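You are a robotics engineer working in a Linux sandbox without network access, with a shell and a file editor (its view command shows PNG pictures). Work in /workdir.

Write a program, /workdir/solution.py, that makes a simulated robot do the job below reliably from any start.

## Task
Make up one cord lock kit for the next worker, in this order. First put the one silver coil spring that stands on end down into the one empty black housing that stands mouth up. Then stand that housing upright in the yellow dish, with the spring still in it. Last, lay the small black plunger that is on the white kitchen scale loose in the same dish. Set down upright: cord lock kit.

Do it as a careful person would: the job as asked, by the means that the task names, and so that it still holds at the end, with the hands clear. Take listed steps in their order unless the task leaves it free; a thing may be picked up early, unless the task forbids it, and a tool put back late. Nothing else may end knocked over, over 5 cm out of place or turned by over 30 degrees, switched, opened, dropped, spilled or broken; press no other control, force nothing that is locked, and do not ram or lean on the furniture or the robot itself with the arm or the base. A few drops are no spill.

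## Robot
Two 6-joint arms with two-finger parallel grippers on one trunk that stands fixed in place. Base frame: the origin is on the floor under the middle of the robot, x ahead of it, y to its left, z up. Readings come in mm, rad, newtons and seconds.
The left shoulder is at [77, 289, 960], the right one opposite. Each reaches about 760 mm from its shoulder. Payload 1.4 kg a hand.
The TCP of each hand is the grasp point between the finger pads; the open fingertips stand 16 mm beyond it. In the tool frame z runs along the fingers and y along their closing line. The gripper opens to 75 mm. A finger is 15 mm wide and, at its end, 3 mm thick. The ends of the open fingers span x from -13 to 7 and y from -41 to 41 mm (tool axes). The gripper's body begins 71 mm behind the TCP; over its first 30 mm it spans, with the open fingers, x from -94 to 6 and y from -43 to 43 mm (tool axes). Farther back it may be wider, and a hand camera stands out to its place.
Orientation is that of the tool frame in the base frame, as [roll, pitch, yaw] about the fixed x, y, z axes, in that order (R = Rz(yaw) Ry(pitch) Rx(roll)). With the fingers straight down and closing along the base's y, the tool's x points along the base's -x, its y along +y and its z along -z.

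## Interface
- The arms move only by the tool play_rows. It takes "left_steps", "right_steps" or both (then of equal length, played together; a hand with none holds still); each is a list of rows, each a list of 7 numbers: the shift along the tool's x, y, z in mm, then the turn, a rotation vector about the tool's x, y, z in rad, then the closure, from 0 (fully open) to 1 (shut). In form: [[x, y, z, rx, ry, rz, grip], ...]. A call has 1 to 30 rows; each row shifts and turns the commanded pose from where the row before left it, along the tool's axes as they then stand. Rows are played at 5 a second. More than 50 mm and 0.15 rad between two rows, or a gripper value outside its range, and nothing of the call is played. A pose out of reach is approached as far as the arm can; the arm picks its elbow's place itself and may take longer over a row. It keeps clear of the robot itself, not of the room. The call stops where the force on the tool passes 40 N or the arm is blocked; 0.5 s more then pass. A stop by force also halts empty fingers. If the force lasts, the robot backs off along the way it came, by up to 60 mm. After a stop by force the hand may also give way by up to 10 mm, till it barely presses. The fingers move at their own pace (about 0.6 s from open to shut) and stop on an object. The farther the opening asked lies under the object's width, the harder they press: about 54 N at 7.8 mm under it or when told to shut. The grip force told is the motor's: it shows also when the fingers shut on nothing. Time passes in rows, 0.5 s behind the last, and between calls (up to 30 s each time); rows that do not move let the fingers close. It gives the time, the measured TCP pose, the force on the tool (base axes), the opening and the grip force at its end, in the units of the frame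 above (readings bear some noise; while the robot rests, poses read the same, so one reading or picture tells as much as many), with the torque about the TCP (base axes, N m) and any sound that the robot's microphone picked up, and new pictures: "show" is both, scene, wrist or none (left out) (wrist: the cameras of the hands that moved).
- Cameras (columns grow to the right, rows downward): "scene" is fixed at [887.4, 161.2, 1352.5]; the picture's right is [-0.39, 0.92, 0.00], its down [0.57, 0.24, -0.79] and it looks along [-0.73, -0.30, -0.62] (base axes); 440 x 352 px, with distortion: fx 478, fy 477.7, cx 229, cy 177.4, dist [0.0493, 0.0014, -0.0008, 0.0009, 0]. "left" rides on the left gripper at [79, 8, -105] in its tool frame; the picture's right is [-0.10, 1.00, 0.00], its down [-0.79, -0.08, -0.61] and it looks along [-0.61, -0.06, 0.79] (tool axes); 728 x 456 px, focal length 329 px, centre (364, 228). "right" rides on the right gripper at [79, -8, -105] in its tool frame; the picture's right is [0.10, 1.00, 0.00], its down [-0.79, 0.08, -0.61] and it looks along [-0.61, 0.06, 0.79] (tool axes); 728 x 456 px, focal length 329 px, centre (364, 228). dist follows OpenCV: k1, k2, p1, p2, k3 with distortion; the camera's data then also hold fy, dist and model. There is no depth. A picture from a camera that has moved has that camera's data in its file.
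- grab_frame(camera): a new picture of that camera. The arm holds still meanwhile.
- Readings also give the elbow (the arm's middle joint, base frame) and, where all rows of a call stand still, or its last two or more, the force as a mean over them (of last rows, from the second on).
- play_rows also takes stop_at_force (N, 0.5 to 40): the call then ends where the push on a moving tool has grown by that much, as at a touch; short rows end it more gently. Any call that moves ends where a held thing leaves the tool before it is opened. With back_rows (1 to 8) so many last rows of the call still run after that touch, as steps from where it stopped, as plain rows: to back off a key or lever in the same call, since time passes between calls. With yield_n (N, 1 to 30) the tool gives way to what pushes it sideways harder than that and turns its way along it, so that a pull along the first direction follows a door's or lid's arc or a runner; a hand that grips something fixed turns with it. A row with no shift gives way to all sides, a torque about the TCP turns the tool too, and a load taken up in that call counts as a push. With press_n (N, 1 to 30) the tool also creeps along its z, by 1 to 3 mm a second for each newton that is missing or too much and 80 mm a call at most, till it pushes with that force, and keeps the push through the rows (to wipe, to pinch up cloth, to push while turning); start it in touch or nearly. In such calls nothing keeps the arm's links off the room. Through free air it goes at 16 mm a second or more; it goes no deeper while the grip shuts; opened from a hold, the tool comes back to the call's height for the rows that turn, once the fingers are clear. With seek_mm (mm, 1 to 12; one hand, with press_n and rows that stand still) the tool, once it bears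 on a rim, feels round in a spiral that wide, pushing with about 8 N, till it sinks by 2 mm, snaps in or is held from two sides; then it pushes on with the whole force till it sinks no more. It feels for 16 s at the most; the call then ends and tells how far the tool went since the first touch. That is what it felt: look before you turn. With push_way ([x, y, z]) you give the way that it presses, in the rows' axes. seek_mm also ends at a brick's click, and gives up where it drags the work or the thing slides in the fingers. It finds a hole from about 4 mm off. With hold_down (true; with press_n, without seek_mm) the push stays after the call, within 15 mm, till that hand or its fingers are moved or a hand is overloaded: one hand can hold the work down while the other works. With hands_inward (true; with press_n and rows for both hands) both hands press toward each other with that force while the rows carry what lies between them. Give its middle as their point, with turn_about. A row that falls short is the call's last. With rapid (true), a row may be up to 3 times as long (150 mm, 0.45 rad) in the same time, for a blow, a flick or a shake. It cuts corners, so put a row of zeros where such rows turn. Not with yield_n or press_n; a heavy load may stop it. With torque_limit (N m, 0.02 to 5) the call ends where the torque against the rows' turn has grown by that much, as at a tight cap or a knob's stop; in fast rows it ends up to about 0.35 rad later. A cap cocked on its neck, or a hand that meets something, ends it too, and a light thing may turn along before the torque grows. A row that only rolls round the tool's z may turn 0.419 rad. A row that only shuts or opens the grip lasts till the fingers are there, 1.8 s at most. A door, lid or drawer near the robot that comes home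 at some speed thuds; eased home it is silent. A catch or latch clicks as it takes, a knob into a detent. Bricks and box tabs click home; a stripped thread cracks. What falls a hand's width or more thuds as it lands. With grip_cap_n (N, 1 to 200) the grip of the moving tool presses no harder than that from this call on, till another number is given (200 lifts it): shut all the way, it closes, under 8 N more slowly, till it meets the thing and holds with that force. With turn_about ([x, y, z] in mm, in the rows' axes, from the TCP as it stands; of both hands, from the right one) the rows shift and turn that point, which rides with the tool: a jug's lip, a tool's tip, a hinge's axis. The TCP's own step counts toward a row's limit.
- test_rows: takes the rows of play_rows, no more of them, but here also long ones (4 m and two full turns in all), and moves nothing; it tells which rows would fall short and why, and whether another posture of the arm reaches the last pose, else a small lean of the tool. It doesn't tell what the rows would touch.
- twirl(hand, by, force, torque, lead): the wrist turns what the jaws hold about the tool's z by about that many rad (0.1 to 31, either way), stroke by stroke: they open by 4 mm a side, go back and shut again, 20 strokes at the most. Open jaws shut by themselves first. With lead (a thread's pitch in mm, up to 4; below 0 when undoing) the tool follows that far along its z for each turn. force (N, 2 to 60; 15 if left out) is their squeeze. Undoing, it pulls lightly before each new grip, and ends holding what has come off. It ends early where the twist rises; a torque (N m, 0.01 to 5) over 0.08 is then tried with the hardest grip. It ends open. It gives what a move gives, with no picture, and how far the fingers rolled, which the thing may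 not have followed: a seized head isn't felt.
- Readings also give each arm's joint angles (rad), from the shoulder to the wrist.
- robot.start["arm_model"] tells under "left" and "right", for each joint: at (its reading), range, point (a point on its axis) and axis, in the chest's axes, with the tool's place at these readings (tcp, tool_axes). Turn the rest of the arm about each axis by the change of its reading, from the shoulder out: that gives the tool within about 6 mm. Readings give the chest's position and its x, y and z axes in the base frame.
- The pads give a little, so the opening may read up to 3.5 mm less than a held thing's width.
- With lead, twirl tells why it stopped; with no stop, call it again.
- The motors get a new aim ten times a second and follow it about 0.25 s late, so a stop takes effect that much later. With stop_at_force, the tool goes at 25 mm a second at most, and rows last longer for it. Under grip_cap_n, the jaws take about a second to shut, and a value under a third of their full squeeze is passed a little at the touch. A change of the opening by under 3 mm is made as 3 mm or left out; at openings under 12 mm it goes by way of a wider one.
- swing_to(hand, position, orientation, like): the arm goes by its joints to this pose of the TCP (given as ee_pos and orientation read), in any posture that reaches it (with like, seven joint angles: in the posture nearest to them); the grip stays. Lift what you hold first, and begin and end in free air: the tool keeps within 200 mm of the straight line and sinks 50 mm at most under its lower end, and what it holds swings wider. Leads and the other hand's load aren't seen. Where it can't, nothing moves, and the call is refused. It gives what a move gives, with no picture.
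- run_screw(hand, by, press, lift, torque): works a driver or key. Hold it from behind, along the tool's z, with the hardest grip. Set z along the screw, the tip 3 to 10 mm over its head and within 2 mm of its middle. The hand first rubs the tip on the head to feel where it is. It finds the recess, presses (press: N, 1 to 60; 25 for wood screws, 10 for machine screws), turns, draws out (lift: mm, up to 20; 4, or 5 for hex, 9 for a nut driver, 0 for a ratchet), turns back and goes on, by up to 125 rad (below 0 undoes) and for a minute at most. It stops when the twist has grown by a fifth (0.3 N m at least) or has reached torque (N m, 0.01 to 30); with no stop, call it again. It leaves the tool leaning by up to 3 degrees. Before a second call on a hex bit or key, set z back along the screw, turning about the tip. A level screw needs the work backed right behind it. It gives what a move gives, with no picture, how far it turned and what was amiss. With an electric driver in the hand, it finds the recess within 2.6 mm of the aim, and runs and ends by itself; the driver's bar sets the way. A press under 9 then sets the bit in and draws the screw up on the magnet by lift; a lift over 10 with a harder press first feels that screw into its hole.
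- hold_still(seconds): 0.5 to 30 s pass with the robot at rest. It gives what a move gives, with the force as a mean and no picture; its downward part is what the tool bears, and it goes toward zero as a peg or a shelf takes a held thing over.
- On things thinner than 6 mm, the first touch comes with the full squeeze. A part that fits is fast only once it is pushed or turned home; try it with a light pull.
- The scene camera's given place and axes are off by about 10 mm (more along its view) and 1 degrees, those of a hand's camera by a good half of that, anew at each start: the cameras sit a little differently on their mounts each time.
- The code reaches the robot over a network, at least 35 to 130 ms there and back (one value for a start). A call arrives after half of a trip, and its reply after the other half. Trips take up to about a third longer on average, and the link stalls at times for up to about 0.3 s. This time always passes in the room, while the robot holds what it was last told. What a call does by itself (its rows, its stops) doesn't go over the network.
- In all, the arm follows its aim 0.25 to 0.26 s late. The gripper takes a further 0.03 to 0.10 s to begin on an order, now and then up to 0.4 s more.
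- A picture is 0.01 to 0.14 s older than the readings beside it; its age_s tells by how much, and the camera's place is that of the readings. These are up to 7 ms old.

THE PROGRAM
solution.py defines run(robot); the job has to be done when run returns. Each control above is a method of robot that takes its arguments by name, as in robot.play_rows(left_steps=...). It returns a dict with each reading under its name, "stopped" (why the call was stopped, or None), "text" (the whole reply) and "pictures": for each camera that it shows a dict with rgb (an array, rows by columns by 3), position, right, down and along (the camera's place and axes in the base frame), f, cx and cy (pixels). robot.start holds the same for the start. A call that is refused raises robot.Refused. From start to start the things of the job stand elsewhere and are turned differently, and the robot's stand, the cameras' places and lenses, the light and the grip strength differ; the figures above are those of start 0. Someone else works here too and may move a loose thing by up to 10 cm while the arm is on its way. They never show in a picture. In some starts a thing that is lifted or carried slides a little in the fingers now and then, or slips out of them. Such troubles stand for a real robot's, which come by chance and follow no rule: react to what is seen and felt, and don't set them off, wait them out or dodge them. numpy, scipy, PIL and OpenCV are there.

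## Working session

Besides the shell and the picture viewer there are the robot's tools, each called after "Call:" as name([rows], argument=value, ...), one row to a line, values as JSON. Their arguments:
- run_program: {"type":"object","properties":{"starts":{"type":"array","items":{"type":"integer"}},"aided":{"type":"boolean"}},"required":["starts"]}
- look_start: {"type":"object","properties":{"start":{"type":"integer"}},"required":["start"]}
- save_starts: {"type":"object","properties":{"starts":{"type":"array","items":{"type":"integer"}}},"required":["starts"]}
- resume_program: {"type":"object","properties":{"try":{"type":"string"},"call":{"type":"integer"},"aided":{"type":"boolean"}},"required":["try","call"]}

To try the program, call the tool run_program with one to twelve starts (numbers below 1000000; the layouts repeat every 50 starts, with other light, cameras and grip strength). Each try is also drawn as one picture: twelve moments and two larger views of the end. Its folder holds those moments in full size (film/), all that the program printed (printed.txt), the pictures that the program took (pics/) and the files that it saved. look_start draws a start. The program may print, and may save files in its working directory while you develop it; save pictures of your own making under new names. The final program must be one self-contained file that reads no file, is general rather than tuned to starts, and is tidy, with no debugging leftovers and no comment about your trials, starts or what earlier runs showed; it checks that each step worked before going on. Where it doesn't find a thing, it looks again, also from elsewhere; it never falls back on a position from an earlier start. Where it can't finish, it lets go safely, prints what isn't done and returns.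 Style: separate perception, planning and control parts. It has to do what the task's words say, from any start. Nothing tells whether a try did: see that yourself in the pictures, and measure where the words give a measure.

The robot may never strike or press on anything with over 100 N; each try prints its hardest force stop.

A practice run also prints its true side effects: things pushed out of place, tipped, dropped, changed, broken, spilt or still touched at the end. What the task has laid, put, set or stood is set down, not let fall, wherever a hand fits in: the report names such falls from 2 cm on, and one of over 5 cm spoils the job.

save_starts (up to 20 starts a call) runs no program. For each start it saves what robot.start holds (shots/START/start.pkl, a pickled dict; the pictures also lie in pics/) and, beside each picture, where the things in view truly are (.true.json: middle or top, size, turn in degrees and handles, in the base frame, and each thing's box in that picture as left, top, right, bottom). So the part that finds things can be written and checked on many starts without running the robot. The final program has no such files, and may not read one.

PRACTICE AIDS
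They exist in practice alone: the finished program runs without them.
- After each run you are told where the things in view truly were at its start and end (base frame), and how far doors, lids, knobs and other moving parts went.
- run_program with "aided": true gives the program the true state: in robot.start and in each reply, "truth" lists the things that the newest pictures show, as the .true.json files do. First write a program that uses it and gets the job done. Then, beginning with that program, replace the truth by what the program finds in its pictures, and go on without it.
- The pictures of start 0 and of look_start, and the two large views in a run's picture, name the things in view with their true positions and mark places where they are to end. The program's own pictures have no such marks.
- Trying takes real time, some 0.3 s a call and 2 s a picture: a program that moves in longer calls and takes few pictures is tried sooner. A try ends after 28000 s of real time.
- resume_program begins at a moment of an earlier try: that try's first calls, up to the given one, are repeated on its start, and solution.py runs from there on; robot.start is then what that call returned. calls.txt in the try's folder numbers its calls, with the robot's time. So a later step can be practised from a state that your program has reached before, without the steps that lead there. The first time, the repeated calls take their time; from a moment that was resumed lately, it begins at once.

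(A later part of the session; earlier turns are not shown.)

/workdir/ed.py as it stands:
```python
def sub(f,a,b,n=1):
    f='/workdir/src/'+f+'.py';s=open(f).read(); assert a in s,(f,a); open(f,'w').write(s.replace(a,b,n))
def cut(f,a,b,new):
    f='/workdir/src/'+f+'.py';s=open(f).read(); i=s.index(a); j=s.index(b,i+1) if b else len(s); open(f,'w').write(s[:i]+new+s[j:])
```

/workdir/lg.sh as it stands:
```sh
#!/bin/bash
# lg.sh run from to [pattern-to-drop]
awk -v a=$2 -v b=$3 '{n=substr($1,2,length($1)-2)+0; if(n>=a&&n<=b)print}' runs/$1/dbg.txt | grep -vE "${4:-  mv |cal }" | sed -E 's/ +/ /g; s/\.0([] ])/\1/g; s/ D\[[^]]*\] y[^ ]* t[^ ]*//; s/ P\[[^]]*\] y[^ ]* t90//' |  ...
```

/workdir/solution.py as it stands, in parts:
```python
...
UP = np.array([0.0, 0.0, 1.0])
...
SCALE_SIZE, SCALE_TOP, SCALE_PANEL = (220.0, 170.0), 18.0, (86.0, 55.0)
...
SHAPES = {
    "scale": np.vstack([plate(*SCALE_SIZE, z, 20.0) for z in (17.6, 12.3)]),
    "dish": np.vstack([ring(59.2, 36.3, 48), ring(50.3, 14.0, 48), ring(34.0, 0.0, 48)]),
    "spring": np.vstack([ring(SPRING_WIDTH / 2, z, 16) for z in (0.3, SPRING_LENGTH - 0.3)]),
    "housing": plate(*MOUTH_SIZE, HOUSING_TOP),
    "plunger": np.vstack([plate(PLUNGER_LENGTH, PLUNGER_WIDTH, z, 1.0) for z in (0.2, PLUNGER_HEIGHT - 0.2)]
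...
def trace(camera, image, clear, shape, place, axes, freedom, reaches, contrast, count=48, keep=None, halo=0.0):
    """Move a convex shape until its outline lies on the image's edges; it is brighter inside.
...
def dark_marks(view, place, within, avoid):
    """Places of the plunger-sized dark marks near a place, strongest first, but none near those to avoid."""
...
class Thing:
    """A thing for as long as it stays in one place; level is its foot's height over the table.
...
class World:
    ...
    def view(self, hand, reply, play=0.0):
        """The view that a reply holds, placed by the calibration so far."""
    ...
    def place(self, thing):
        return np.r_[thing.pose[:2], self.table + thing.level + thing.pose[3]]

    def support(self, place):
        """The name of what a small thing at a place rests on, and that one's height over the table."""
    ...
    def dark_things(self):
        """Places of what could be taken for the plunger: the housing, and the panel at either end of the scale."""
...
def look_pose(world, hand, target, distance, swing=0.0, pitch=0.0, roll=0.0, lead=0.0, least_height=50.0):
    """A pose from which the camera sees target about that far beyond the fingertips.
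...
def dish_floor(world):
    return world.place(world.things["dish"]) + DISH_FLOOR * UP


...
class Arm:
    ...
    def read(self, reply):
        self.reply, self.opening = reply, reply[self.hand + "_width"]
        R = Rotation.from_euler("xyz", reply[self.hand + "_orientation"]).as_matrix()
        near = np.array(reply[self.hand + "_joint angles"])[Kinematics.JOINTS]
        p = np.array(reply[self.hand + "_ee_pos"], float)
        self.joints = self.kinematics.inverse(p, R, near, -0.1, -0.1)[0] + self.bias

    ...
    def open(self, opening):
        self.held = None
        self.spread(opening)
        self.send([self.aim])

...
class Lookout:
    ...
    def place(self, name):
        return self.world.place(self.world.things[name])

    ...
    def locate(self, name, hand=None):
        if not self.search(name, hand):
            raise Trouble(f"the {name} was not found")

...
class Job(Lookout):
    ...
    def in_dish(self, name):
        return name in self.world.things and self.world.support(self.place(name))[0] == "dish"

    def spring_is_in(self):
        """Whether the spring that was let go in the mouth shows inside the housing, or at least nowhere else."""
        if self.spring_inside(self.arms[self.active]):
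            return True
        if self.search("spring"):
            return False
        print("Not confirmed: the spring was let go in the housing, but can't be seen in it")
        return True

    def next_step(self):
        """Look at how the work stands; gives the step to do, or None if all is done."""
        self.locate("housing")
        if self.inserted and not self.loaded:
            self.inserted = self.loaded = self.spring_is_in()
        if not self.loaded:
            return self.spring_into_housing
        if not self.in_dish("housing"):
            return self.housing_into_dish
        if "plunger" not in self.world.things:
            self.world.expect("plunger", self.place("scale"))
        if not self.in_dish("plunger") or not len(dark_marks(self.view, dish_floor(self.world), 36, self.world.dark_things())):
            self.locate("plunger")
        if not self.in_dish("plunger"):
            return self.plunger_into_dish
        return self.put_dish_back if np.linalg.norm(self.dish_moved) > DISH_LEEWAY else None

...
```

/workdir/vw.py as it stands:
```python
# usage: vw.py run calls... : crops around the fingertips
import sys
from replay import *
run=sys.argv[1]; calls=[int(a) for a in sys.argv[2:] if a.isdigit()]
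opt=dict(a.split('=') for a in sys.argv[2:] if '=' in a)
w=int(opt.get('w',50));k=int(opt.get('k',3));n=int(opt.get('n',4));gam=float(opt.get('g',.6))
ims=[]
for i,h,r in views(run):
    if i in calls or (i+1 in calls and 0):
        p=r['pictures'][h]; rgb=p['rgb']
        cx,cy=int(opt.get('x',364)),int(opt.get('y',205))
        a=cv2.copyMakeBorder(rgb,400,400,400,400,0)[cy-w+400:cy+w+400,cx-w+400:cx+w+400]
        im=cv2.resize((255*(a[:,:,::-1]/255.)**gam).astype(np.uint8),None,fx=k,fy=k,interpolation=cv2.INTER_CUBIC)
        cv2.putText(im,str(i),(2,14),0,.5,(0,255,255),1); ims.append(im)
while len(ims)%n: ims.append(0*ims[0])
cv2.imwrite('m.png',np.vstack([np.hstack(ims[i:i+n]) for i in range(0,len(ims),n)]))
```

```bash
cd /workdir; cat src/d_plan.py
```

```text
# ---------------------------------------------------------------- planning

class Trouble(Exception):
    """A step that could not be done."""


CARRY_HEIGHT, OVER_RIM, OVER_ALL = 45.0, 54.0, 215.0
UPRIGHT_REACH, SPRING_HOLD, RIM_HOLD = 450.0, 9.5, 14.0
DISH_LEEWAY, FARTHEST_PULL = 38.0, 105.0
PITCHES = np.radians(np.arange(0, 49, 3))
WIDTHS = {"spring": 5.0, "housing": 11.0, "plunger": 10.0}
WAYS = {"spring": [(swing, 18.0) for swing in np.radians([0, 25, -25, 50, -50, 75, -75, 100, -100])],
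        "housing": [(0.0, 25.0)], "plunger": [(0.0, 23.0)]}
ALONG_MOUTH = [(np.pi / 2, 26.0)]


def hand_points(opening):
    """Points on the fingers, the gripper's body and the camera, in the tool frame."""
    depths = np.array([16, 11, 6, 1, -4, -12, -20, -32, -45, -68])
    thick = np.interp(-depths, [-16, 4, 45, 68], [3, 6.5, 27, 31])
    back = np.interp(-depths, [-16, 4, 68], [-5, -23, -70])
    section = ((0, 0), (0, 1), (0.5, 0.8), (1, 0), (1, 0.5))
    one = np.vstack([np.c_[6 + (back - 6) * k, thick * j, depths] for k, j in section])
    return np.vstack([finger(one, -1, opening), finger(one, 1, opening),
                      box([6, -44, -94], [-43, 0, 43], [-71, -101]), CAMERA + box([-12, 12], [-22, 0, 22], [-14, 8])])


def clearance(world, points, names):
    """How near the points come to these things, in mm."""
    nearest = 100.0
    for thing in (world.things[name] for name in names if name in world.things):
        x, y, z = ((points - world.place(thing)) @ turn(thing.pose[2] * UP)).T
        if thing.name == "dish":
            radius = np.hypot(x, y)
            inner = ((z - DISH_FLOOR) * 23 - (radius - 32) * 30) / np.hypot(23, 30)
            gap = np.where((radius < 55) & (z < DISH_RIM), inner,
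                           np.hypot(np.maximum(np.abs(radius - 57.5) - 2.5, 0), np.maximum(z - DISH_RIM, 0)))
        else:
            half, top = {"scale": (np.array(SCALE_SIZE) / 2, SCALE_TOP), "spring": ((3, 3), SPRING_LENGTH),
                         "housing": ((9.5, 6), HOUSING_TOP), "plunger": ((10, 6), PLUNGER_HEIGHT)}[thing.name]
            gap = np.linalg.norm(np.maximum([np.abs(x) - half[0], np.abs(y) - half[1], z - top], 0), axis=0)
        nearest = min(nearest, gap.min())
    return nearest


class Grasp:
    """A hand's hold on a thing: the hand's axes, and the place of the thing's foot in the tool frame."""

    def __init__(self, hand, name, yaw, pitch, opening):
        self.hand, self.name, self.yaw, self.pitch, self.opening = hand, name, yaw, pitch, opening
        lean = np.sin(pitch)
        point, height = {
            "spring": ([0.5 + 5 * lean, 0.0, TIP], SPRING_HOLD + (5.5 - 5 * lean) * lean),
            "housing": ([0.0, 0.0, 9.0], 16.0),
            "plunger": ([0.5 + 4 * lean, 0.0, 13.5], 0.6 + 2.5 * np.cos(pitch) + (5.5 - 4 * lean) * lean),
        }[name]
        self.axes = self.turned(yaw)
        self.foot = point - height * self.axes[2]

    def turned(self, yaw):
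        return tool_axes(yaw, self.pitch)

    def pose(self, foot, R=None):
        R = self.axes if R is None else R
        return foot - R @ self.foot, R

    def room(self, world, foot, R=None, names=None, opening=None):
        """The hand's clearance from the other things with the held one's foot at a place."""
        p, R = self.pose(foot, R)
        names = names or set(world.things) - {self.name, world.support(foot)[0]}
        return clearance(world, p + hand_points(opening or self.opening) @ R.T, names)

    def reaches(self, world, foot, R=None):
        p, R = self.pose(foot, R)
        lift = max(world.table + CARRY_HEIGHT + 5 - foot[2], 30)
        bend = np.interp(np.arccos(min(-R[2, 2], 1)), PITCHES[[-5, -1]], [0.6, 0.35])
        return all(world.kinematics[self.hand].posture(p + z * UP, R, bend=bend) is not None for z in (0.0, lift))


def facing(yaw, bearing):
    """The two headings along an axis, the one nearer to the bearing first."""
    near = bearing + wrap(yaw - bearing, np.pi)
    return near, near - np.sign(near - bearing) * np.pi


def nearest_hands(world, *places):
    return sorted(HANDS, key=lambda hand: max(world.kinematics[hand].distance(p) for p in places))


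def look_pose(world, hand, target, distance, swing=0.0, pitch=0.0, roll=0.0, lead=0.0, least_height=50.0):
    """A pose from which the camera sees target about that far beyond the fingertips.

    With lead (rad) the target shows that far clear of the fingers.
    """
    kinematics = world.kinematics[hand]
    camera = world.mounts[hand][0] + world.errors[hand][World.SHIFT]
    sight = turn([0, lead, 0]) @ unit(np.array([6.0, 0, TIP]) - camera)
    for more in np.radians(np.arange(0, 61, 4)):
        for farther in (0, 40, 80):
            for yaw in kinematics.bearing(target) + swing * np.array([1, 0.5]):
                R = tool_axes(yaw, pitch + more) @ turn([roll, 0, 0])
                p = target - R @ (camera + sight * (141 + distance + farther))
                low = (p + hand_points(75) @ R.T)[:, 2].min()
                if pitch + more < 0.8 and low > world.table + least_height and kinematics.posture(p, R) is not None:
                    return p, R
    return None


def holds(world, hands, name, least_room=3.0, ways=None):
    """The holds on a thing that are in reach and clear of the others, the steepest first.

    Each way is a turn from the thing's own axis and the opening that it needs.
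    """
    thing = world.things[name]
    foot = world.place(thing)
    for pitch in PITCHES:
        for hand in hands:
            bearing = world.kinematics[hand].bearing(foot)
            for swing, opening in ways or WAYS[name]:
                for yaw in [bearing + swing] if name == "spring" else facing(thing.pose[2] + swing, bearing):
                    grasp = Grasp(hand, name, yaw, pitch, opening)
                    room = min(grasp.room(world, foot, opening=width) for width in (opening, WIDTHS[name]))
                    if abs(yaw - bearing) < 1.9 and room > least_room and grasp.reaches(world, foot):
                        yield grasp


def off_line(world, hand):
    """By how much the housing's long side is turned from the line to that hand's shoulder."""
    housing = world.things["housing"]
    return wrap(housing.pose[2] - world.kinematics[hand].bearing(housing.pose), np.pi)


def work_spots(world, hand):
    """Places round the housing, nearest first, where that hand has room to work with its fingers straight down."""
    spots = world.place(world.things["housing"]) + np.vstack([ring(radius, 0, 24) for radius in range(30, 256, 15)])
    return [spot for spot in spots if spot[0] > 300 and 300 < world.kinematics[hand].distance(spot) < UPRIGHT_REACH - 20
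            and clearance(world, spot[None], ["spring", "scale", "dish"]) > 45]


def plan_turn(world, holders, name, hand, spot):
    """A hold with which a thing can be put on a spot in line with that hand's arm, and the holder's axes there."""
    for holder in holders:
        for grasp in holds(world, [holder], name):
            yaw = facing(world.kinematics[hand].bearing(spot), world.kinematics[holder].bearing(spot))[0]
            if all(grasp.room(world, spot, R) > 2 and grasp.reaches(world, spot, R)
                   for R in map(grasp.turned, np.linspace(yaw, grasp.yaw, 4))):
                return grasp, grasp.turned(yaw)
    return None


def plan_spring(world, hand):
    """A hold on the spring that also reaches the housing's mouth."""
    mouth = world.place(world.things["housing"]) + HOUSING_TOP * UP
    for least_room in (6.0, 1.5):
        for grasp in holds(world, [hand], "spring", least_room):
            if grasp.reaches(world, mouth - 10 * UP, grasp.turned(world.kinematics[hand].bearing(mouth))):
                return grasp
    return None


def along_housing(world, hand):
    """The heading of the housing's long side that points away from that hand's shoulder."""
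    return world.kinematics[hand].bearing(world.things["housing"].pose) + off_line(world, hand)


def dish_floor(world):
    return world.place(world.things["dish"]) + DISH_FLOOR * UP


def housing_spot(world, grasp):
    """Where in the dish the housing is stood, to one side, and the hand's axes there."""
    bearing = world.kinematics[grasp.hand].bearing(dish_floor(world))
    return dish_floor(world) + turn(bearing * UP) @ [-4 - 14 * np.sin(grasp.pitch), -14.0, 0], grasp.turned(bearing)


def serves_dish(world, hand, pitch):
    grasp = Grasp(hand, "housing", 0.0, pitch, 0.0)
    return grasp.reaches(world, *housing_spot(world, grasp))


def plan_housing(world, hands):
    """A hold on the housing with which it can be stood in the dish."""
    return next((grasp for grasp in holds(world, hands, "housing")
                 if grasp.reaches(world, *housing_spot(world, grasp))), None)


def plunger_spot(world, grasp):
    """The place in the dish, farthest from all, where a held plunger is laid and the hand's axes there, or None."""
    floor = dish_floor(world)
    bearing, opening = world.kinematics[grasp.hand].bearing(floor), grasp.opening - 6
    pitches = [pitch for pitch in PITCHES[PITCHES >= grasp.pitch]
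               if grasp.reaches(world, floor - 22 * heading(bearing), tool_axes(bearing, pitch))]
    for lift in (1.0, 8.0):
        for pitch in pitches[:5]:
            height, options = lift + PLUNGER_LENGTH / 2 * np.sin(pitch - grasp.pitch), []
            for spot in floor + np.vstack([ring(22, height, 24), ring(18, height, 16), ring(14, height, 8)]):
                for swing in np.radians([0, 20, -20]):
                    R = tool_axes(bearing + swing, pitch)
                    room = min(grasp.room(world, spot, R, ["housing"], opening) - 3,
                               grasp.room(world, spot + 3 * UP, R, ["dish", "scale"], opening) + 2,
                               clearance(world, spot + ring(10.0, 3, 12), ["housing"]) - 3)
                    options.append((room - abs(swing), spot, R))
            for room, spot, R in sorted(options, key=lambda option: -option[0]):
                if room > (5 if lift < 2 and pitch < pitches[:5][-1] else 2) and grasp.reaches(world, spot, R):
                    return spot, R
    return None


def plan_plunger(world, hands, flattest):
    """A hold on the plunger, leaning no more than that, with which it can be laid in the dish."""
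    grasps = (next(holds(world, [hand], "plunger"), None) for hand in hands)
    return next((grasp for grasp in grasps if grasp and grasp.pitch <= flattest and plunger_spot(world, grasp)), None)


def nearer_spot(world, hand):
    """A place for the plunger that is nearer to that hand, on what it lies on."""
    place = world.place(world.things["plunger"])
    way = -heading(world.kinematics[hand].bearing(place))
    steps = [step for step in (40, 20) if world.support(place + (step + 25) * way) == world.support(place)]
    return place + max(steps, default=0) * way


def rim_slant(R):
    """How far the dish's wall slants across fingers that are astride its rim with these axes."""
    return RIM_HOLD * np.tan(max(np.arccos(-R[2, 2]) - DISH_WALL_LEAN, 0))


def rim_hold(world, hand, yaw, ahead=0.0):
    """That hand's steepest pose astride the dish's rim, facing yaw, from which it can go so far ahead, or None."""
    dish = world.place(world.things["dish"])
    rim = dish + DISH_RIM * UP - (DISH_RADIUS - 2) * heading(yaw)
    toward_scale = np.sign(np.cross(heading(yaw), world.place(world.things["scale"]) - dish)[2])
    for pitch in np.radians(np.arange(3, 61, 3)):
        R = tool_axes(yaw, pitch)
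        p, R = rim + R @ [rim_slant(R) / 2, 0, RIM_HOLD - TIP], R @ turn([0, 0, -toward_scale * np.pi / 2])
        if (world.kinematics[hand].posture(p + ahead * heading(yaw), R) is not None
                and clearance(world, p + hand_points(30) @ R.T, set(world.things) - {"dish"}) > 4):
            return p, R
    return None


def plan_pull(world, moved):
    """A hand, its pose at the rim and a short pull that brings nearer a dish that has been moved so far, or None."""
    longest = min(DISH_LEEWAY - 4, FARTHEST_PULL - moved)
    dish = world.place(world.things["dish"])
    body = dish + np.vstack([SHAPES["dish"], ring(54.0, SCALE_TOP)])
    others, options = set(world.things) - {"dish"}, []
    for hand in HANDS:
        bearing = world.kinematics[hand].bearing(dish)
        pose = rim_hold(world, hand, bearing)
        for way in bearing + np.radians(np.arange(120, 241, 15)):
            for pull in np.outer([1, 0.75, 0.5], longest * heading(way)):
                swept = np.vstack([body + pull / 2, body + pull])
                if pose and clearance(world, swept, others) > 5 and clearance(world, swept, ["housing"]) > 18:
                    options.append((world.kinematics[hand].distance(dish + pull), hand, *pose, pull))
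    return min(options, key=lambda option: option[0])[1:] if options and longest > 10 else None


def plan_push(world, way):
    """A hand, its pose at the rim and a push that takes the dish most of a way back, or None."""
    dish, length = world.place(world.things["dish"]), np.linalg.norm(way) - DISH_LEEWAY / 2
    for hand in nearest_hands(world, dish):
        bearing = world.kinematics[hand].bearing(dish)
        for yaw in bearing + wrap(np.arctan2(way[1], way[0]) - bearing) * np.array([1, 0.5]):
            pose = rim_hold(world, hand, yaw, length)
            if pose is not None:
                return hand, *pose, length * heading(yaw)
    return None
```

```bash
cd /workdir; python vw.py runs/053_start400 110 112 120 122 132 134 148 150 162 164 166 170 w=40 k=4 n=4 g=0.5; ./lg.sh 053_start400 104 166 "cal |truth|mouth" | cut -c1-200
```

```text
[104] aim [0.9 0.2 5.8]
[105] mv r 1 True lag [-1.7 -1.1 -6.3 6.7 -1.8 -2.3] miss [ 1.1 0.1 -0.7]
[106] aim [ 0.8 -0.2 5.3]
[107] mv r 1 True lag [-2 -6.7 -1.8 -0.7 -2.3 -2.3] miss [-0.2 0.2 -1.4]
[108] aim [-0.9 -0.3 4.8]
[110] aim [-1.4 -0.2 4]
[111] mv r 5 False lag [-2.8 21.4 -3 -5.8 -0.4 -2] miss [-0.2 0.5 3.3]
[111] sink 4.50 False -0.44 1.24
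[113] mv r 5 False lag [ -1.6 -16.1 -8.9 2.7 -0.3 -0.8] miss [-0.1 -0.5 -0.1]
[114] mv r 2 False lag [ -3.7 -10.8 -7.9 2.5 -2.3 1.3] miss [0.9 1.4 2]
[115] see housing [-0 0.3 0] 25 0.78 glint 0.60
[115] foot [-0.3 0 25.2] (-0.55, 0.4340725)
[117] mv r 5 True lag [-1.6 -0.5 -9.2 4.7 1.2 -2.3] miss [-0.4 0.5 -0.5]
[118] aim [-0.8 -0.7 11.7]
[119] mv r 2 True lag [-1.8 -1.5 -6.3 0.1 -1.6 1.1] miss [-0.5 -0.1 -0]
[120] aim [-0.7 0.1 6]
[121] mv r 6 False lag [ -1.7 18.6 -2.1 -16.9 -1.5 -1.1] miss [-3 -0.1 2.9]
[121] sink 4.50 False -3.57 1.58
[123] mv r 5 False lag [ -1.7 -10 -16.5 11.6 -1.7 -1.1] miss [ 0.6 -0 0.4]
[124] mv r 2 False lag [ -0.9 -10.9 -9.4 2.7 -1.4 -0.2] miss [ 0.7 -0.5 1.8]
[125] see housing [1.5 0.2 0] 25 0.78 glint 0.60
[125] foot [-0.1 0 25.2] (0.44999999999999996, 0.40308887)
[127] mv r 5 True lag [-1.5 -0.6 -8 1 -1.6 -1.9] miss [-0.6 -0.1 -0]
[128] aim [-0.5 0.4 12.1]
[129] mv r 2 True lag [-1.7 -4 -2.7 0.9 -0.7 0] miss [ 0.9 0.1 -0.3]
[130] aim [0.1 0.1 5.6]
[132] aim [-0.6 0.3 6.6]
[133] mv r 6 False lag [ -1.7 15.7 2 -17.4 -0.6 -1.5] miss [-2 0.3 2.7]
[133] sink 4.50 False -2.60 1.79
[135] mv r 5 False lag [ -1.8 -16.1 -8.8 6.6 -0.7 -1.6] miss [ 1.2 0 -0.1]
[136] mv r 2 False lag [ -1.3 -16.1 -3.1 1.7 -1.8 2.6] miss [1.9 0.1 1.2]
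[137] see housing [0.5 0.8 0] 24 0.77 glint 0.62
[137] foot [ 0.1 0 25.2] (0.44999999999999996, 0.4136212)
[139] mv r 5 True lag [ -0.2 3 -14.6 3.7 0.1 -2.6] miss [-1.8 -0.2 -0]
[140] aim [-1.8 0.7 11.8]
[141] mv r 2 True lag [-1 3.6 -8.3 1.8 -1.7 -1.2] miss [ 0.5 -0.2 1.4]
[142] aim [0.3 0.3 7.4]
[144] aim [ 0.7 -0.4 7.4]
[145] mv r 1 True lag [-0.6 -1.6 -5.9 -1.1 -1.7 -2.2] miss [-0.2 -0.3 -0.2]
[146] aim [-0.8 0.2 5.9]
[148] aim [-0.6 -0.4 5.8]
[149] mv r 6 False lag [-1.6 16.6 1.3 -9.1 -0.7 0.9] miss [0.2 0.2 2.2]
[149] sink 4.50 False -0.15 2.28
[151] mv r 2 False lag [ -1.5 17.7 3.8 -14.4 -0.7 1] miss [ 0.1 -0 3.3]
[151] sink 5.80 False -0.06 2.47
[153] mv r 5 False lag [ -1.6 -13 -11.8 7.1 -1.9 1] miss [ 1.1 -0.2 0.1]
[154] mv r 2 False lag [ -1.6 -12.7 -8.1 4.5 -1.6 -4.5] miss [ 1.7 -0 1.1]
[155] see housing [ 1.2 -0.4 0] 24 0.80 glint 0.63
[155] foot [-0 0 25.2] (-0.30000000000000004, 0.41323876)
[157] mv r 5 True lag [-1.8 -0.4 -2.1 0.8 1.3 -0.7] miss [1.8 0.7 0.9]
[158] aim [ 1.6 -1.2 12.8]
[159] mv r 2 True lag [-1.4 0.5 -8 3.9 -1.4 0.5] miss [ 0.3 -0.1 -0.2]
[160] aim [ 0.1 -0.3 5.9]
[162] aim [ 0.3 -0.1 6.5]
[163] mv r 6 False lag [-2.4 13.5 4.8 -9.8 -0.8 -4.9] miss [0.4 0.1 1.6]
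[163] sink 4.50 False 0.00 2.88
[165] mv r 2 False lag [-1.2 10.8 4.5 -5.7 -0.8 -3.7] miss [ 0.8 -0.5 0.4]
[165] sink 5.80 False 0.86 5.37
```

View /workdir/m.png

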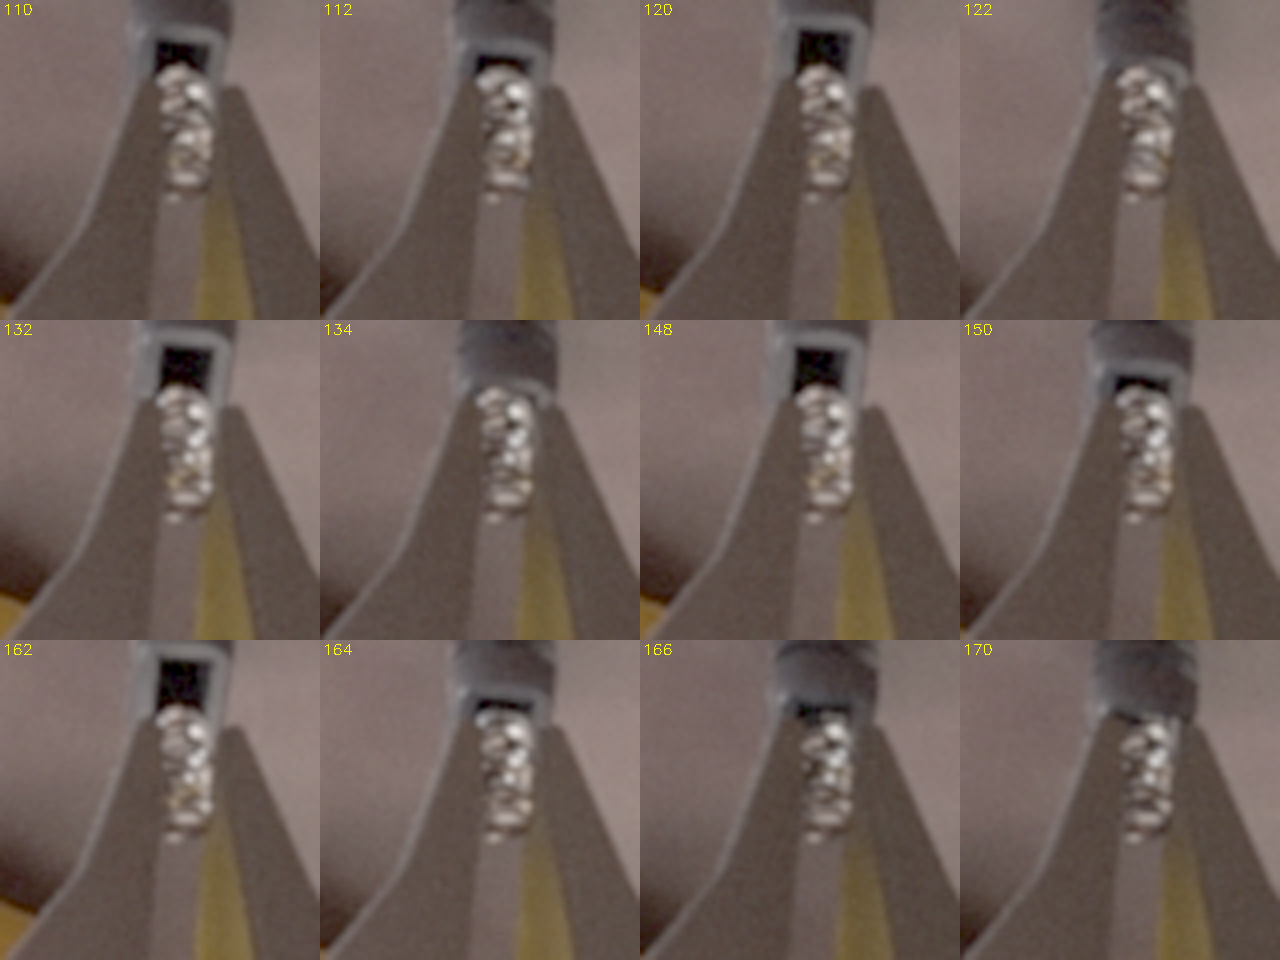

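```bash
cd /workdir; cat build.py; python - <<'E'
from ed import *
sub('f_job','''        if not self.in_dish("plunger") or not len(dark_marks(self.view, dish_floor(self.world), 36, self.world.dark_things())):
            self.locate("plunger")
''','''        if not (self.in_dish("plunger") and self.mark_in_dish()):
            self.locate("plunger")
''')
sub('f_job','''    def spring_is_in(self):''','''    def mark_in_dish(self):
        """Whether the last picture shows something dark in the dish besides the housing."""
        return len(dark_marks(self.view, dish_floor(self.world), 36, self.world.dark_things())) > 0

    def spring_is_in(self):''')
E
python build.py final; awk 'length>120{print FILENAME": "FNR": "length}' solution.py; grep -n "dbg\|DBG\|tru(\|peek(" solution.py; wc -l solution.py; python -m pyflakes solution.py 2>&1 | head; python - <<'E'
import re,ast
s=open('/workdir/solution.py').read()
t=ast.parse(s)
names=set()
for n in ast.walk(t):
    if isinstance(n,(ast.FunctionDef,ast.ClassDef)): names.add(n.name)
    if isinstance(n,ast.Name) and isinstance(n.ctx,ast.Store): names.add(n.id)
    if isinstance(n,ast.Attribute) and isinstance(n.ctx,ast.Store): names.add(n.attr)
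    if isinstance(n,ast.arg): names.add(n.arg)
print([n for n in names if len(re.findall(r'\b'+re.escape(n)+r'\b',s))<2])
E
```

```text
import sys,re
src=''.join(open(f'/workdir/src/{f}.py').read() for f in ('a_geom','b_see','b2_things','c_world','d_plan','e_arm','f_job'))
if 'final' in sys.argv: src=''.join(l for l in src.splitlines(True) if '#DBG' not in l and 'view.dbg' not in l)
else: src+=open('/workdir/dev_tail.py').read()
if 'mover' in sys.argv: src+=open('/workdir/dev_mover.py').read()
open('/workdir/solution.py','w').write(src)
solution.py: 444: 121
solution.py: 811: 121
solution.py: 1442: 121
solution.py: 1787: 121
1994 solution.py
python3.13: No module named pyflakes
['run']
```

```bash
cd /workdir; for n in 444 811 1442 1787; do sed -n "$((n-1)),$((n+1))p" solution.py; echo ---; done
```

```text
        size = min(DISH_RADIUS * view.camera.pixels_per_mm(place), 160)
        edges = trace(view.camera, 100 + 100 * np.clip(yellow, -0.05, 0.3), view.clear, SHAPES["dish"], place, np.eye(3),
                      (30, 30, 4, 0.01, 0.01, 1e-6), (0.5 * size, 0.3 * size, 12, 6, 4, 4), 4, 90,
---
        last = self.things.get(name)
        thing = self.things[name] = Thing(name, place, yaw, 0.0 if name in ("scale", "dish") else self.support(place)[1])
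        if last and last.felt_by and np.linalg.norm(place[:2] - last.pose[:2]) < 20:
---
        for k, (distance, *angles) in enumerate(self.CALIBRATION_VIEWS):
            pose = look_pose(world, arm.hand, self.place("scale") + SCALE_TOP * UP, distance, *np.radians(angles), -0.06)
            arm.spread((50, 34, 60)[k % 3])
---
    def seat_spring(self, hand):
        """Pinch along the mouth just over its rim, till nothing is felt there: that rights a spring which has caught."""
        world, arm = self.world, self.arms[hand]
---
```

```bash
cd /workdir; python - <<'E'
from ed import *
sub('b_see','''        edges = trace(view.camera, 100 + 100 * np.clip(yellow, -0.05, 0.3), view.clear, SHAPES["dish"], place, np.eye(3),
                      (30, 30, 4, 0.01, 0.01, 1e-6), (0.5 * size, 0.3 * size, 12, 6, 4, 4), 4, 90,
''','''        edges = trace(view.camera, 100 + 100 * np.clip(yellow, -0.05, 0.3), view.clear, SHAPES["dish"], place,
                      np.eye(3), (30, 30, 4, 0.01, 0.01, 1e-6), (0.5 * size, 0.3 * size, 12, 6, 4, 4), 4, 90,
''')
sub('c_world','''        last = self.things.get(name)
        thing = self.things[name] = Thing(name, place, yaw, 0.0 if name in ("scale", "dish") else self.support(place)[1])
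''','''        last, level = self.things.get(name), 0.0 if name in ("scale", "dish") else self.support(place)[1]
        thing = self.things[name] = Thing(name, place, yaw, level)
''')
sub('f_job','''            pose = look_pose(world, arm.hand, self.place("scale") + SCALE_TOP * UP, distance, *np.radians(angles), -0.06)
''','''            top = self.place("scale") + SCALE_TOP * UP
            pose = look_pose(world, arm.hand, top, distance, *np.radians(angles), -0.06)
''')
sub('f_job','''"""Pinch along the mouth just over its rim, till nothing is felt there: that rights a spring which has caught."""''','''"""Pinch along the mouth just over its rim till nothing is felt there, to right a spring that has caught."""''')
E
python build.py final; awk 'length>120{print FILENAME": "FNR": "length}' solution.py; python -c "import solution"; cp solution.py sol_054_final.py; cp -r src src_054
```

```text
(no output)
```

Call:
run_program(starts=[548,509,500,523,531,514,527,542])

```text
start 548: the program ran to its end; ended at 912 s after 416 calls; force stops 0; side effects: none; picture: runs/054_start548/film.png
truly, at the start (base frame, mm): coil spring middle [469.0, -61.0, 758.0], turned -159.0 degrees; housing pocket top [480.0, -19.0, 752.0], turned -7.0 degrees; cord lock housing with spring middle [480.0, -19.0, 762.0], turned -7.0 degrees; yellow dish top [782.0, -37.0, 757.0], turned -177.0 degrees; cord lock plunger middle [585.0, 120.0, 771.0], turned 90.0 degrees; kitchen scale middle [619.0, 150.0, 759.0], turned 90.0 degrees; kitchen scale tare button middle [705.0, 205.0, 769.0], slid to -0.0 (shut 0.0, open 2.0)
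truly, at the end (base frame, mm): housing pocket top [768.0, -55.0, 767.0], turned -148.0 degrees; cord lock housing with spring middle [776.0, -50.0, 767.0], turned -148.0 degrees; yellow dish top [755.0, -39.0, 757.0], turned -170.0 degrees; cord lock plunger middle [740.0, -41.0, 760.0], turned 115.0 degrees
truly, parts that move: kitchen scale tare button slides from 0 (shut) to 2 (open) mm: -0 at the start, -0 to -0 on the way, -0 at the end

start 509: the program ran to its end; ended at 750 s after 343 calls; force stops 0; side effects: none; picture: runs/054_start509/film.png
truly, at the start (base frame, mm): coil spring middle [385.0, -95.0, 758.0], turned -89.0 degrees; housing pocket top [455.0, -111.0, 752.0], turned 145.0 degrees; cord lock housing with spring middle [455.0, -111.0, 762.0], turned 145.0 degrees; yellow dish top [725.0, -35.0, 757.0], turned 9.0 degrees; cord lock plunger middle [537.0, 120.0, 771.0], turned 90.0 degrees; kitchen scale middle [571.0, 150.0, 759.0], turned 90.0 degrees; kitchen scale tare button middle [657.0, 205.0, 769.0], slid to -0.0 (shut 0.0, open 2.0)
truly, at the end (base frame, mm): housing pocket top [704.0, -61.0, 759.0], turned -154.0 degrees; cord lock housing with spring middle [704.0, -61.0, 769.0], turned -154.0 degrees; yellow dish top [707.0, -41.0, 757.0], turned 13.0 degrees; cord lock plunger middle [689.0, -36.0, 760.0], turned 63.0 degrees; kitchen scale middle [571.0, 150.0, 759.0], turned 90.0 degrees
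truly, parts that move: kitchen scale tare button slides from 0 (shut) to 2 (open) mm: -0 at the start, -0 to -0 on the way, -0 at the end

start 500: the program ran to its end; ended at 480 s after 212 calls; force stops 0; side effects: none; picture: runs/054_start500/film.png
truly, at the start (base frame, mm): coil spring middle [368.0, -2.0, 758.0], turned -159.0 degrees; housing pocket top [412.0, -138.0, 752.0], turned 159.0 degrees; cord lock housing with spring middle [412.0, -138.0, 762.0], turned 159.0 degrees; yellow dish top [511.0, -135.0, 757.0], turned -19.0 degrees; cord lock plunger middle [416.0, 92.0, 771.0], turned 90.0 degrees; yellow parts dish middle [511.0, -135.0, 769.0], turned -19.0 degrees; kitchen scale middle [450.0, 122.0, 759.0], turned 90.0 degrees; kitchen scale tare button middle [536.0, 177.0, 769.0], slid to -0.0 (shut 0.0, open 2.0); hand brush middle [750.0, -168.0, 789.0], turned 180.0 degrees; bottle cap middle [650.0, 272.0, 940.0], turned 90.0 degrees
truly, at the end (base frame, mm): coil spring middle [513.0, -151.0, 768.0], turned 175.0 degrees; housing pocket top [513.0, -151.0, 759.0], turned -160.0 degrees; cord lock housing with spring middle [513.0, -151.0, 769.0], turned -160.0 degrees; yellow dish top [514.0, -134.0, 757.0], turned -18.0 degrees; cord lock plunger middle [529.0, -120.0, 760.0], turned 130.0 degrees; bottle cap middle [650.0, 272.0, 940.0], turned 90.0 degrees; kitchen scale middle [450.0, 122.0, 759.0], turned 90.0 degrees; kitchen scale tare button middle [536.0, 177.0, 769.0], slid to -0.0 (shut 0.0, open 2.0); yellow parts dish middle [514.0, -134.0, 769.0], turned -18.0 degrees; green drinking bottle middle [650.0, 272.0, 849.0], turned 90.0 degrees
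truly, parts that move: kitchen scale tare button slides from 0 (shut) to 2 (open) mm: -0 at the start, -0 to -0 on the way, -0 at the end

start 523: the program ran to its end; ended at 522 s after 244 calls; force stops 0; side effects: none; picture: runs/054_start523/film.png
truly, at the start (base frame, mm): coil spring middle [364.0, -119.0, 758.0], turned 72.0 degrees; housing pocket top [383.0, 52.0, 752.0], turned 62.0 degrees; cord lock housing with spring middle [383.0, 52.0, 762.0], turned 62.0 degrees; yellow dish top [492.0, 8.0, 757.0], turned -146.0 degrees; cord lock plunger middle [405.0, 170.0, 771.0], turned 90.0 degrees; kitchen scale middle [439.0, 200.0, 759.0], turned 90.0 degrees; yellow parts dish middle [492.0, 8.0, 769.0], turned -146.0 degrees; kitchen scale tare button middle [525.0, 255.0, 769.0], slid to -0.0 (shut 0.0, open 2.0); bottle cap middle [639.0, 350.0, 940.0], turned 90.0 degrees; green drinking bottle middle [639.0, 350.0, 849.0], turned 90.0 degrees; hand brush middle [739.0, -90.0, 789.0], turned -180.0 degrees
truly, at the end (base frame, mm): coil spring middle [479.0, 2.0, 768.0], turned -170.0 degrees; housing pocket top [478.0, 2.0, 759.0], turned 146.0 degrees; cord lock housing with spring middle [478.0, 2.0, 769.0], turned 146.0 degrees; yellow dish top [492.0, 8.0, 757.0], turned -146.0 degrees; cord lock plunger middle [498.0, 27.0, 760.0], turned 38.0 degrees; kitchen scale middle [439.0, 200.0, 759.0], turned 90.0 degrees; kitchen scale tare button middle [525.0, 255.0, 769.0], slid to -0.0 (shut 0.0, open 2.0); green drinking bottle middle [639.0, 350.0, 849.0], turned 90.0 degrees
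truly, parts that move: kitchen scale tare button slides from 0 (shut) to 2 (open) mm: -0 at the start, -0 to -0 on the way, -0 at the end

start 531: the program ran to its end; ended at 568 s after 265 calls; force stops 0; side effects: none; picture: runs/054_start531/film.png
truly, at the start (base frame, mm): coil spring middle [389.0, -215.0, 758.0], turned 74.0 degrees; housing pocket top [386.0, -161.0, 752.0], turned -81.0 degrees; cord lock housing with spring middle [386.0, -161.0, 762.0], turned -81.0 degrees; yellow dish top [658.0, 4.0, 757.0], turned -78.0 degrees; cord lock plunger middle [429.0, 70.0, 771.0], turned 90.0 degrees; kitchen scale middle [463.0, 100.0, 759.0], turned 90.0 degrees; kitchen scale tare button middle [549.0, 155.0, 769.0], slid to -0.0 (shut 0.0, open 2.0); yellow parts dish middle [658.0, 4.0, 769.0], turned -78.0 degrees; hand brush middle [763.0, -190.0, 789.0], turned 180.0 degrees
truly, at the end (base frame, mm): coil spring middle [652.0, -16.0, 768.0], turned 77.0 degrees; housing pocket top [652.0, -16.0, 759.0], turned -154.0 degrees; cord lock housing with spring middle [652.0, -16.0, 769.0], turned -154.0 degrees; yellow dish top [658.0, 4.0, 757.0], turned -78.0 degrees; cord lock plunger middle [637.0, 14.0, 760.0], turned 63.0 degrees; kitchen scale middle [463.0, 100.0, 759.0], turned 90.0 degrees; kitchen scale tare button middle [549.0, 155.0, 769.0], slid to -0.0 (shut 0.0, open 2.0); green drinking bottle middle [663.0, 250.0, 849.0], turned 90.0 degrees
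truly, parts that move: kitchen scale tare button slides from 0 (shut) to 2 (open) mm: -0 at the start, -0 to -0 on the way, -0 at the end; cord lock button slides from 0 (shut) to 4 (open) mm: -0 at the start, -0 to -0 on the way, -0 at the end

start 514: the program ran to its end; ended at 594 s after 278 calls; force stops 0; side effects: none; picture: runs/054_start514/film.png
truly, at the start (base frame, mm): coil spring middle [458.0, -169.0, 758.0], turned -61.0 degrees; housing pocket top [446.0, -63.0, 752.0], turned 61.0 degrees; cord lock housing with spring middle [446.0, -63.0, 762.0], turned 61.0 degrees; yellow dish top [718.0, -25.0, 757.0], turned -168.0 degrees; cord lock plunger middle [561.0, 120.0, 771.0], turned 90.0 degrees; kitchen scale middle [595.0, 150.0, 759.0], turned 90.0 degrees; kitchen scale tare button middle [681.0, 205.0, 769.0], slid to -0.0 (shut 0.0, open 2.0); yellow parts dish middle [718.0, -25.0, 769.0], turned -168.0 degrees
truly, at the end (base frame, mm): housing pocket top [686.0, -56.0, 759.0], turned 22.0 degrees; cord lock housing with spring middle [686.0, -56.0, 769.0], turned 22.0 degrees; yellow dish top [688.0, -38.0, 757.0], turned -168.0 degrees; cord lock plunger middle [680.0, -25.0, 760.0], turned 101.0 degrees
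truly, parts that move: kitchen scale tare button slides from 0 (shut) to 2 (open) mm: -0 at the start, -0 to -0 on the way, -0 at the end; cord lock button slides from 0 (shut) to 4 (open) mm: -0 at the start, -0 to -0 on the way, -0 at the end

start 527: the program ran to its end; ended at 602 s after 267 calls; force stops 0; side effects: none; picture: runs/054_start527/film.png
truly, at the start (base frame, mm): coil spring middle [441.0, -146.0, 758.0], turned 164.0 degrees; housing pocket top [471.0, -29.0, 752.0], turned -103.0 degrees; cord lock housing with spring middle [471.0, -29.0, 762.0], turned -103.0 degrees; yellow dish top [689.0, -172.0, 757.0], turned 172.0 degrees; cord lock plunger middle [590.0, 70.0, 771.0], turned 90.0 degrees; kitchen scale middle [624.0, 100.0, 759.0], turned 90.0 degrees; yellow parts dish middle [689.0, -172.0, 769.0], turned 172.0 degrees; kitchen scale tare button middle [710.0, 155.0, 769.0], slid to -0.0 (shut 0.0, open 2.0)
truly, at the end (base frame, mm): housing pocket top [680.0, -190.0, 759.0], turned -169.0 degrees; cord lock housing with spring middle [680.0, -190.0, 769.0], turned -169.0 degrees; yellow dish top [689.0, -172.0, 757.0], turned 172.0 degrees; cord lock plunger middle [672.0, -160.0, 760.0], turned 102.0 degrees
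truly, parts that move: kitchen scale tare button slides from 0 (shut) to 2 (open) mm: -0 at the start, -0 to -0 on the way, -0 at the end; cord lock button slides from 0 (shut) to 4 (open) mm: -0 at the start, -0 to -0 on the way, -0 at the end

start 542: the program ran to its end; ended at 436 s after 194 calls; force stops 0; side effects: none; picture: runs/054_start542/film.png
truly, at the start (base frame, mm): coil spring middle [434.0, -75.0, 758.0], turned 122.0 degrees; housing pocket top [393.0, -56.0, 752.0], turned -31.0 degrees; cord lock housing with spring middle [393.0, -56.0, 762.0], turned -31.0 degrees; yellow dish top [566.0, -54.0, 757.0], turned -176.0 degrees; cord lock plunger middle [416.0, 110.0, 771.0], turned 90.0 degrees; kitchen scale middle [450.0, 140.0, 759.0], turned 90.0 degrees; kitchen scale tare button middle [536.0, 195.0, 769.0], slid to -0.0 (shut 0.0, open 2.0); yellow parts dish middle [566.0, -54.0, 769.0], turned -176.0 degrees; bottle cap middle [650.0, 290.0, 940.0], turned 90.0 degrees; green drinking bottle middle [650.0, 290.0, 849.0], turned 90.0 degrees; hand brush middle [750.0, -150.0, 789.0], turned 180.0 degrees
truly, at the end (base frame, mm): coil spring middle [567.0, -71.0, 768.0], turned 120.0 degrees; housing pocket top [567.0, -71.0, 759.0], turned 25.0 degrees; cord lock housing with spring middle [567.0, -71.0, 769.0], turned 25.0 degrees; yellow dish top [566.0, -54.0, 757.0], turned -176.0 degrees; cord lock plunger middle [552.0, -43.0, 760.0], turned 96.0 degrees; kitchen scale middle [450.0, 140.0, 759.0], turned 90.0 degrees; bottle cap middle [650.0, 290.0, 940.0], turned 90.0 degrees; kitchen scale tare button middle [536.0, 195.0, 769.0], slid to -0.0 (shut 0.0, open 2.0); green drinking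 bottle middle [650.0, 290.0, 849.0], turned 90.0 degrees
truly, parts that move: kitchen scale tare button slides from 0 (shut) to 2 (open) mm: -0 at the start, -0 to -0 on the way, -0 at the end
```

```bash
cd /workdir; for s in 548 509 500 523 531 514 527 542; do echo "== $s"; cat runs/054_start$s/printed.txt; done; ls runs/054_start548; ls runs/054_start548/pics | tail -60 | tr '\n' ' '; tail -130 runs/054_start548/calls.txt | cut -c1-150 | head -130
```

```text
== 548
== 509
== 500
== 523
== 531
== 514
== 527
== 542
calls.txt
film
film.png
pics
printed.txt
solution.py
375_left.json 375_left.png 377_left.json 377_left.png 380_left.json 380_left.png 382_left.json 382_left.png 394_right.json 394_right.png 397_right.json 397_right.png 399_right.json 399_right.png 401_right.json 401_right.png 403_right.json 403_right.png 406_left.json 406_left.png 408_left.json 408_left.png 411_right.json 411_right.png 413_right.json 413_right.png 415_right.json 415_right.png 419_right.json 419_right.png 421_right.json 421_right.png 424_right.json 424_right.png 426_right.json 426_right.png 428_right.json 428_right.png 432_right.json 432_right.png 442_right.json 442_right.png 444_right.json 444_right.png 446_right.json 446_right.png 448_right.json 448_right.png 450_right.json 450_right.png 457_right.json 457_right.png 460_right.json 460_right.png 462_right.json 462_right.png 464_right.json 464_right.png 466_right.json 466_right.png 287 627.7 s play_rows
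288 627.8 s grab_frame
289 632.4 s play_rows
290 635.6 s play_rows
291 635.7 s grab_frame
292 638.5 s play_rows
293 638.6 s grab_frame
294 640.7 s play_rows
295 642.3 s play_rows
296 642.4 s grab_frame
297 644.4 s play_rows
298 647.0 s play_rows
299 647.1 s grab_frame
300 649.5 s play_rows
301 649.5 s grab_frame
302 651.9 s play_rows
303 653.5 s play_rows
304 653.6 s grab_frame
305 655.5 s play_rows
306 658.7 s play_rows
307 660.3 s play_rows
308 660.4 s grab_frame
309 663.9 s play_rows
310 664.0 s grab_frame
311 666.5 s play_rows
312 666.5 s grab_frame
313 669.8 s play_rows
314 669.9 s grab_frame
315 673.3 s play_rows
316 673.4 s grab_frame
317 674.3 s play_rows
318 680.9 s play_rows
319 681.0 s grab_frame
320 687.6 s play_rows
321 687.7 s grab_frame
322 694.2 s play_rows
323 696.9 s play_rows
324 696.9 s grab_frame
325 703.2 s play_rows
326 703.2 s grab_frame
327 709.4 s play_rows
328 709.5 s grab_frame
329 715.8 s play_rows
330 715.8 s grab_frame
331 722.1 s play_rows
332 722.1 s grab_frame
333 728.4 s play_rows
334 728.5 s grab_frame
335 730.7 s play_rows
336 732.5 s play_rows
337 735.3 s play_rows
338 741.3 s play_rows
339 743.3 s play_rows
340 744.9 s play_rows
341 746.1 s play_rows
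342 748.3 s play_rows
343 750.2 s play_rows
344 754.6 s play_rows
345 759.7 s play_rows
346 759.8 s grab_frame
347 762.5 s play_rows
348 762.6 s grab_frame
349 766.0 s play_rows
350 766.1 s grab_frame
351 769.4 s play_rows
352 769.5 s grab_frame
353 772.3 s play_rows
354 772.4 s grab_frame
355 776.8 s play_rows
356 781.0 s play_rows
357 781.1 s grab_frame
358 783.6 s play_rows
359 783.7 s grab_frame
360 788.4 s play_rows
361 793.4 s play_rows
362 793.4 s grab_frame
363 796.3 s play_rows
364 796.3 s grab_frame
365 799.0 s play_rows
366 799.0 s grab_frame
367 800.3 s play_rows
368 806.9 s play_rows
369 806.9 s grab_frame
370 813.7 s play_rows
371 813.8 s grab_frame
372 820.5 s play_rows
373 822.9 s play_rows
374 822.9 s grab_frame
375 829.1 s play_rows
376 829.2 s grab_frame
377 835.6 s play_rows
378 835.7 s grab_frame
379 838.1 s play_rows
380 840.1 s play_rows
381 843.7 s play_rows
382 843.8 s grab_frame
383 845.3 s play_rows
384 851.9 s play_rows
385 853.9 s play_rows
386 855.7 s play_rows
387 856.7 s play_rows
388 858.9 s play_rows
389 860.5 s play_rows
390 862.8 s play_rows
391 862.9 s grab_frame
392 865.8 s play_rows
393 865.9 s grab_frame
394 870.2 s play_rows
395 870.3 s grab_frame
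396 872.7 s play_rows
397 872.7 s grab_frame
398 875.7 s play_rows
399 875.8 s grab_frame
400 878.1 s play_rows
401 884.1 s play_rows
402 885.3 s play_rows
403 887.5 s play_rows
404 889.7 s play_rows
405 894.1 s play_rows
406 894.1 s grab_frame
407 896.9 s play_rows
408 897.0 s grab_frame
409 899.6 s play_rows
410 899.7 s grab_frame
411 902.9 s play_rows
412 903.0 s grab_frame
413 905.8 s play_rows
414 905.9 s grab_frame
415 907.6 s play_rows
416 912.2 s play_rows
```

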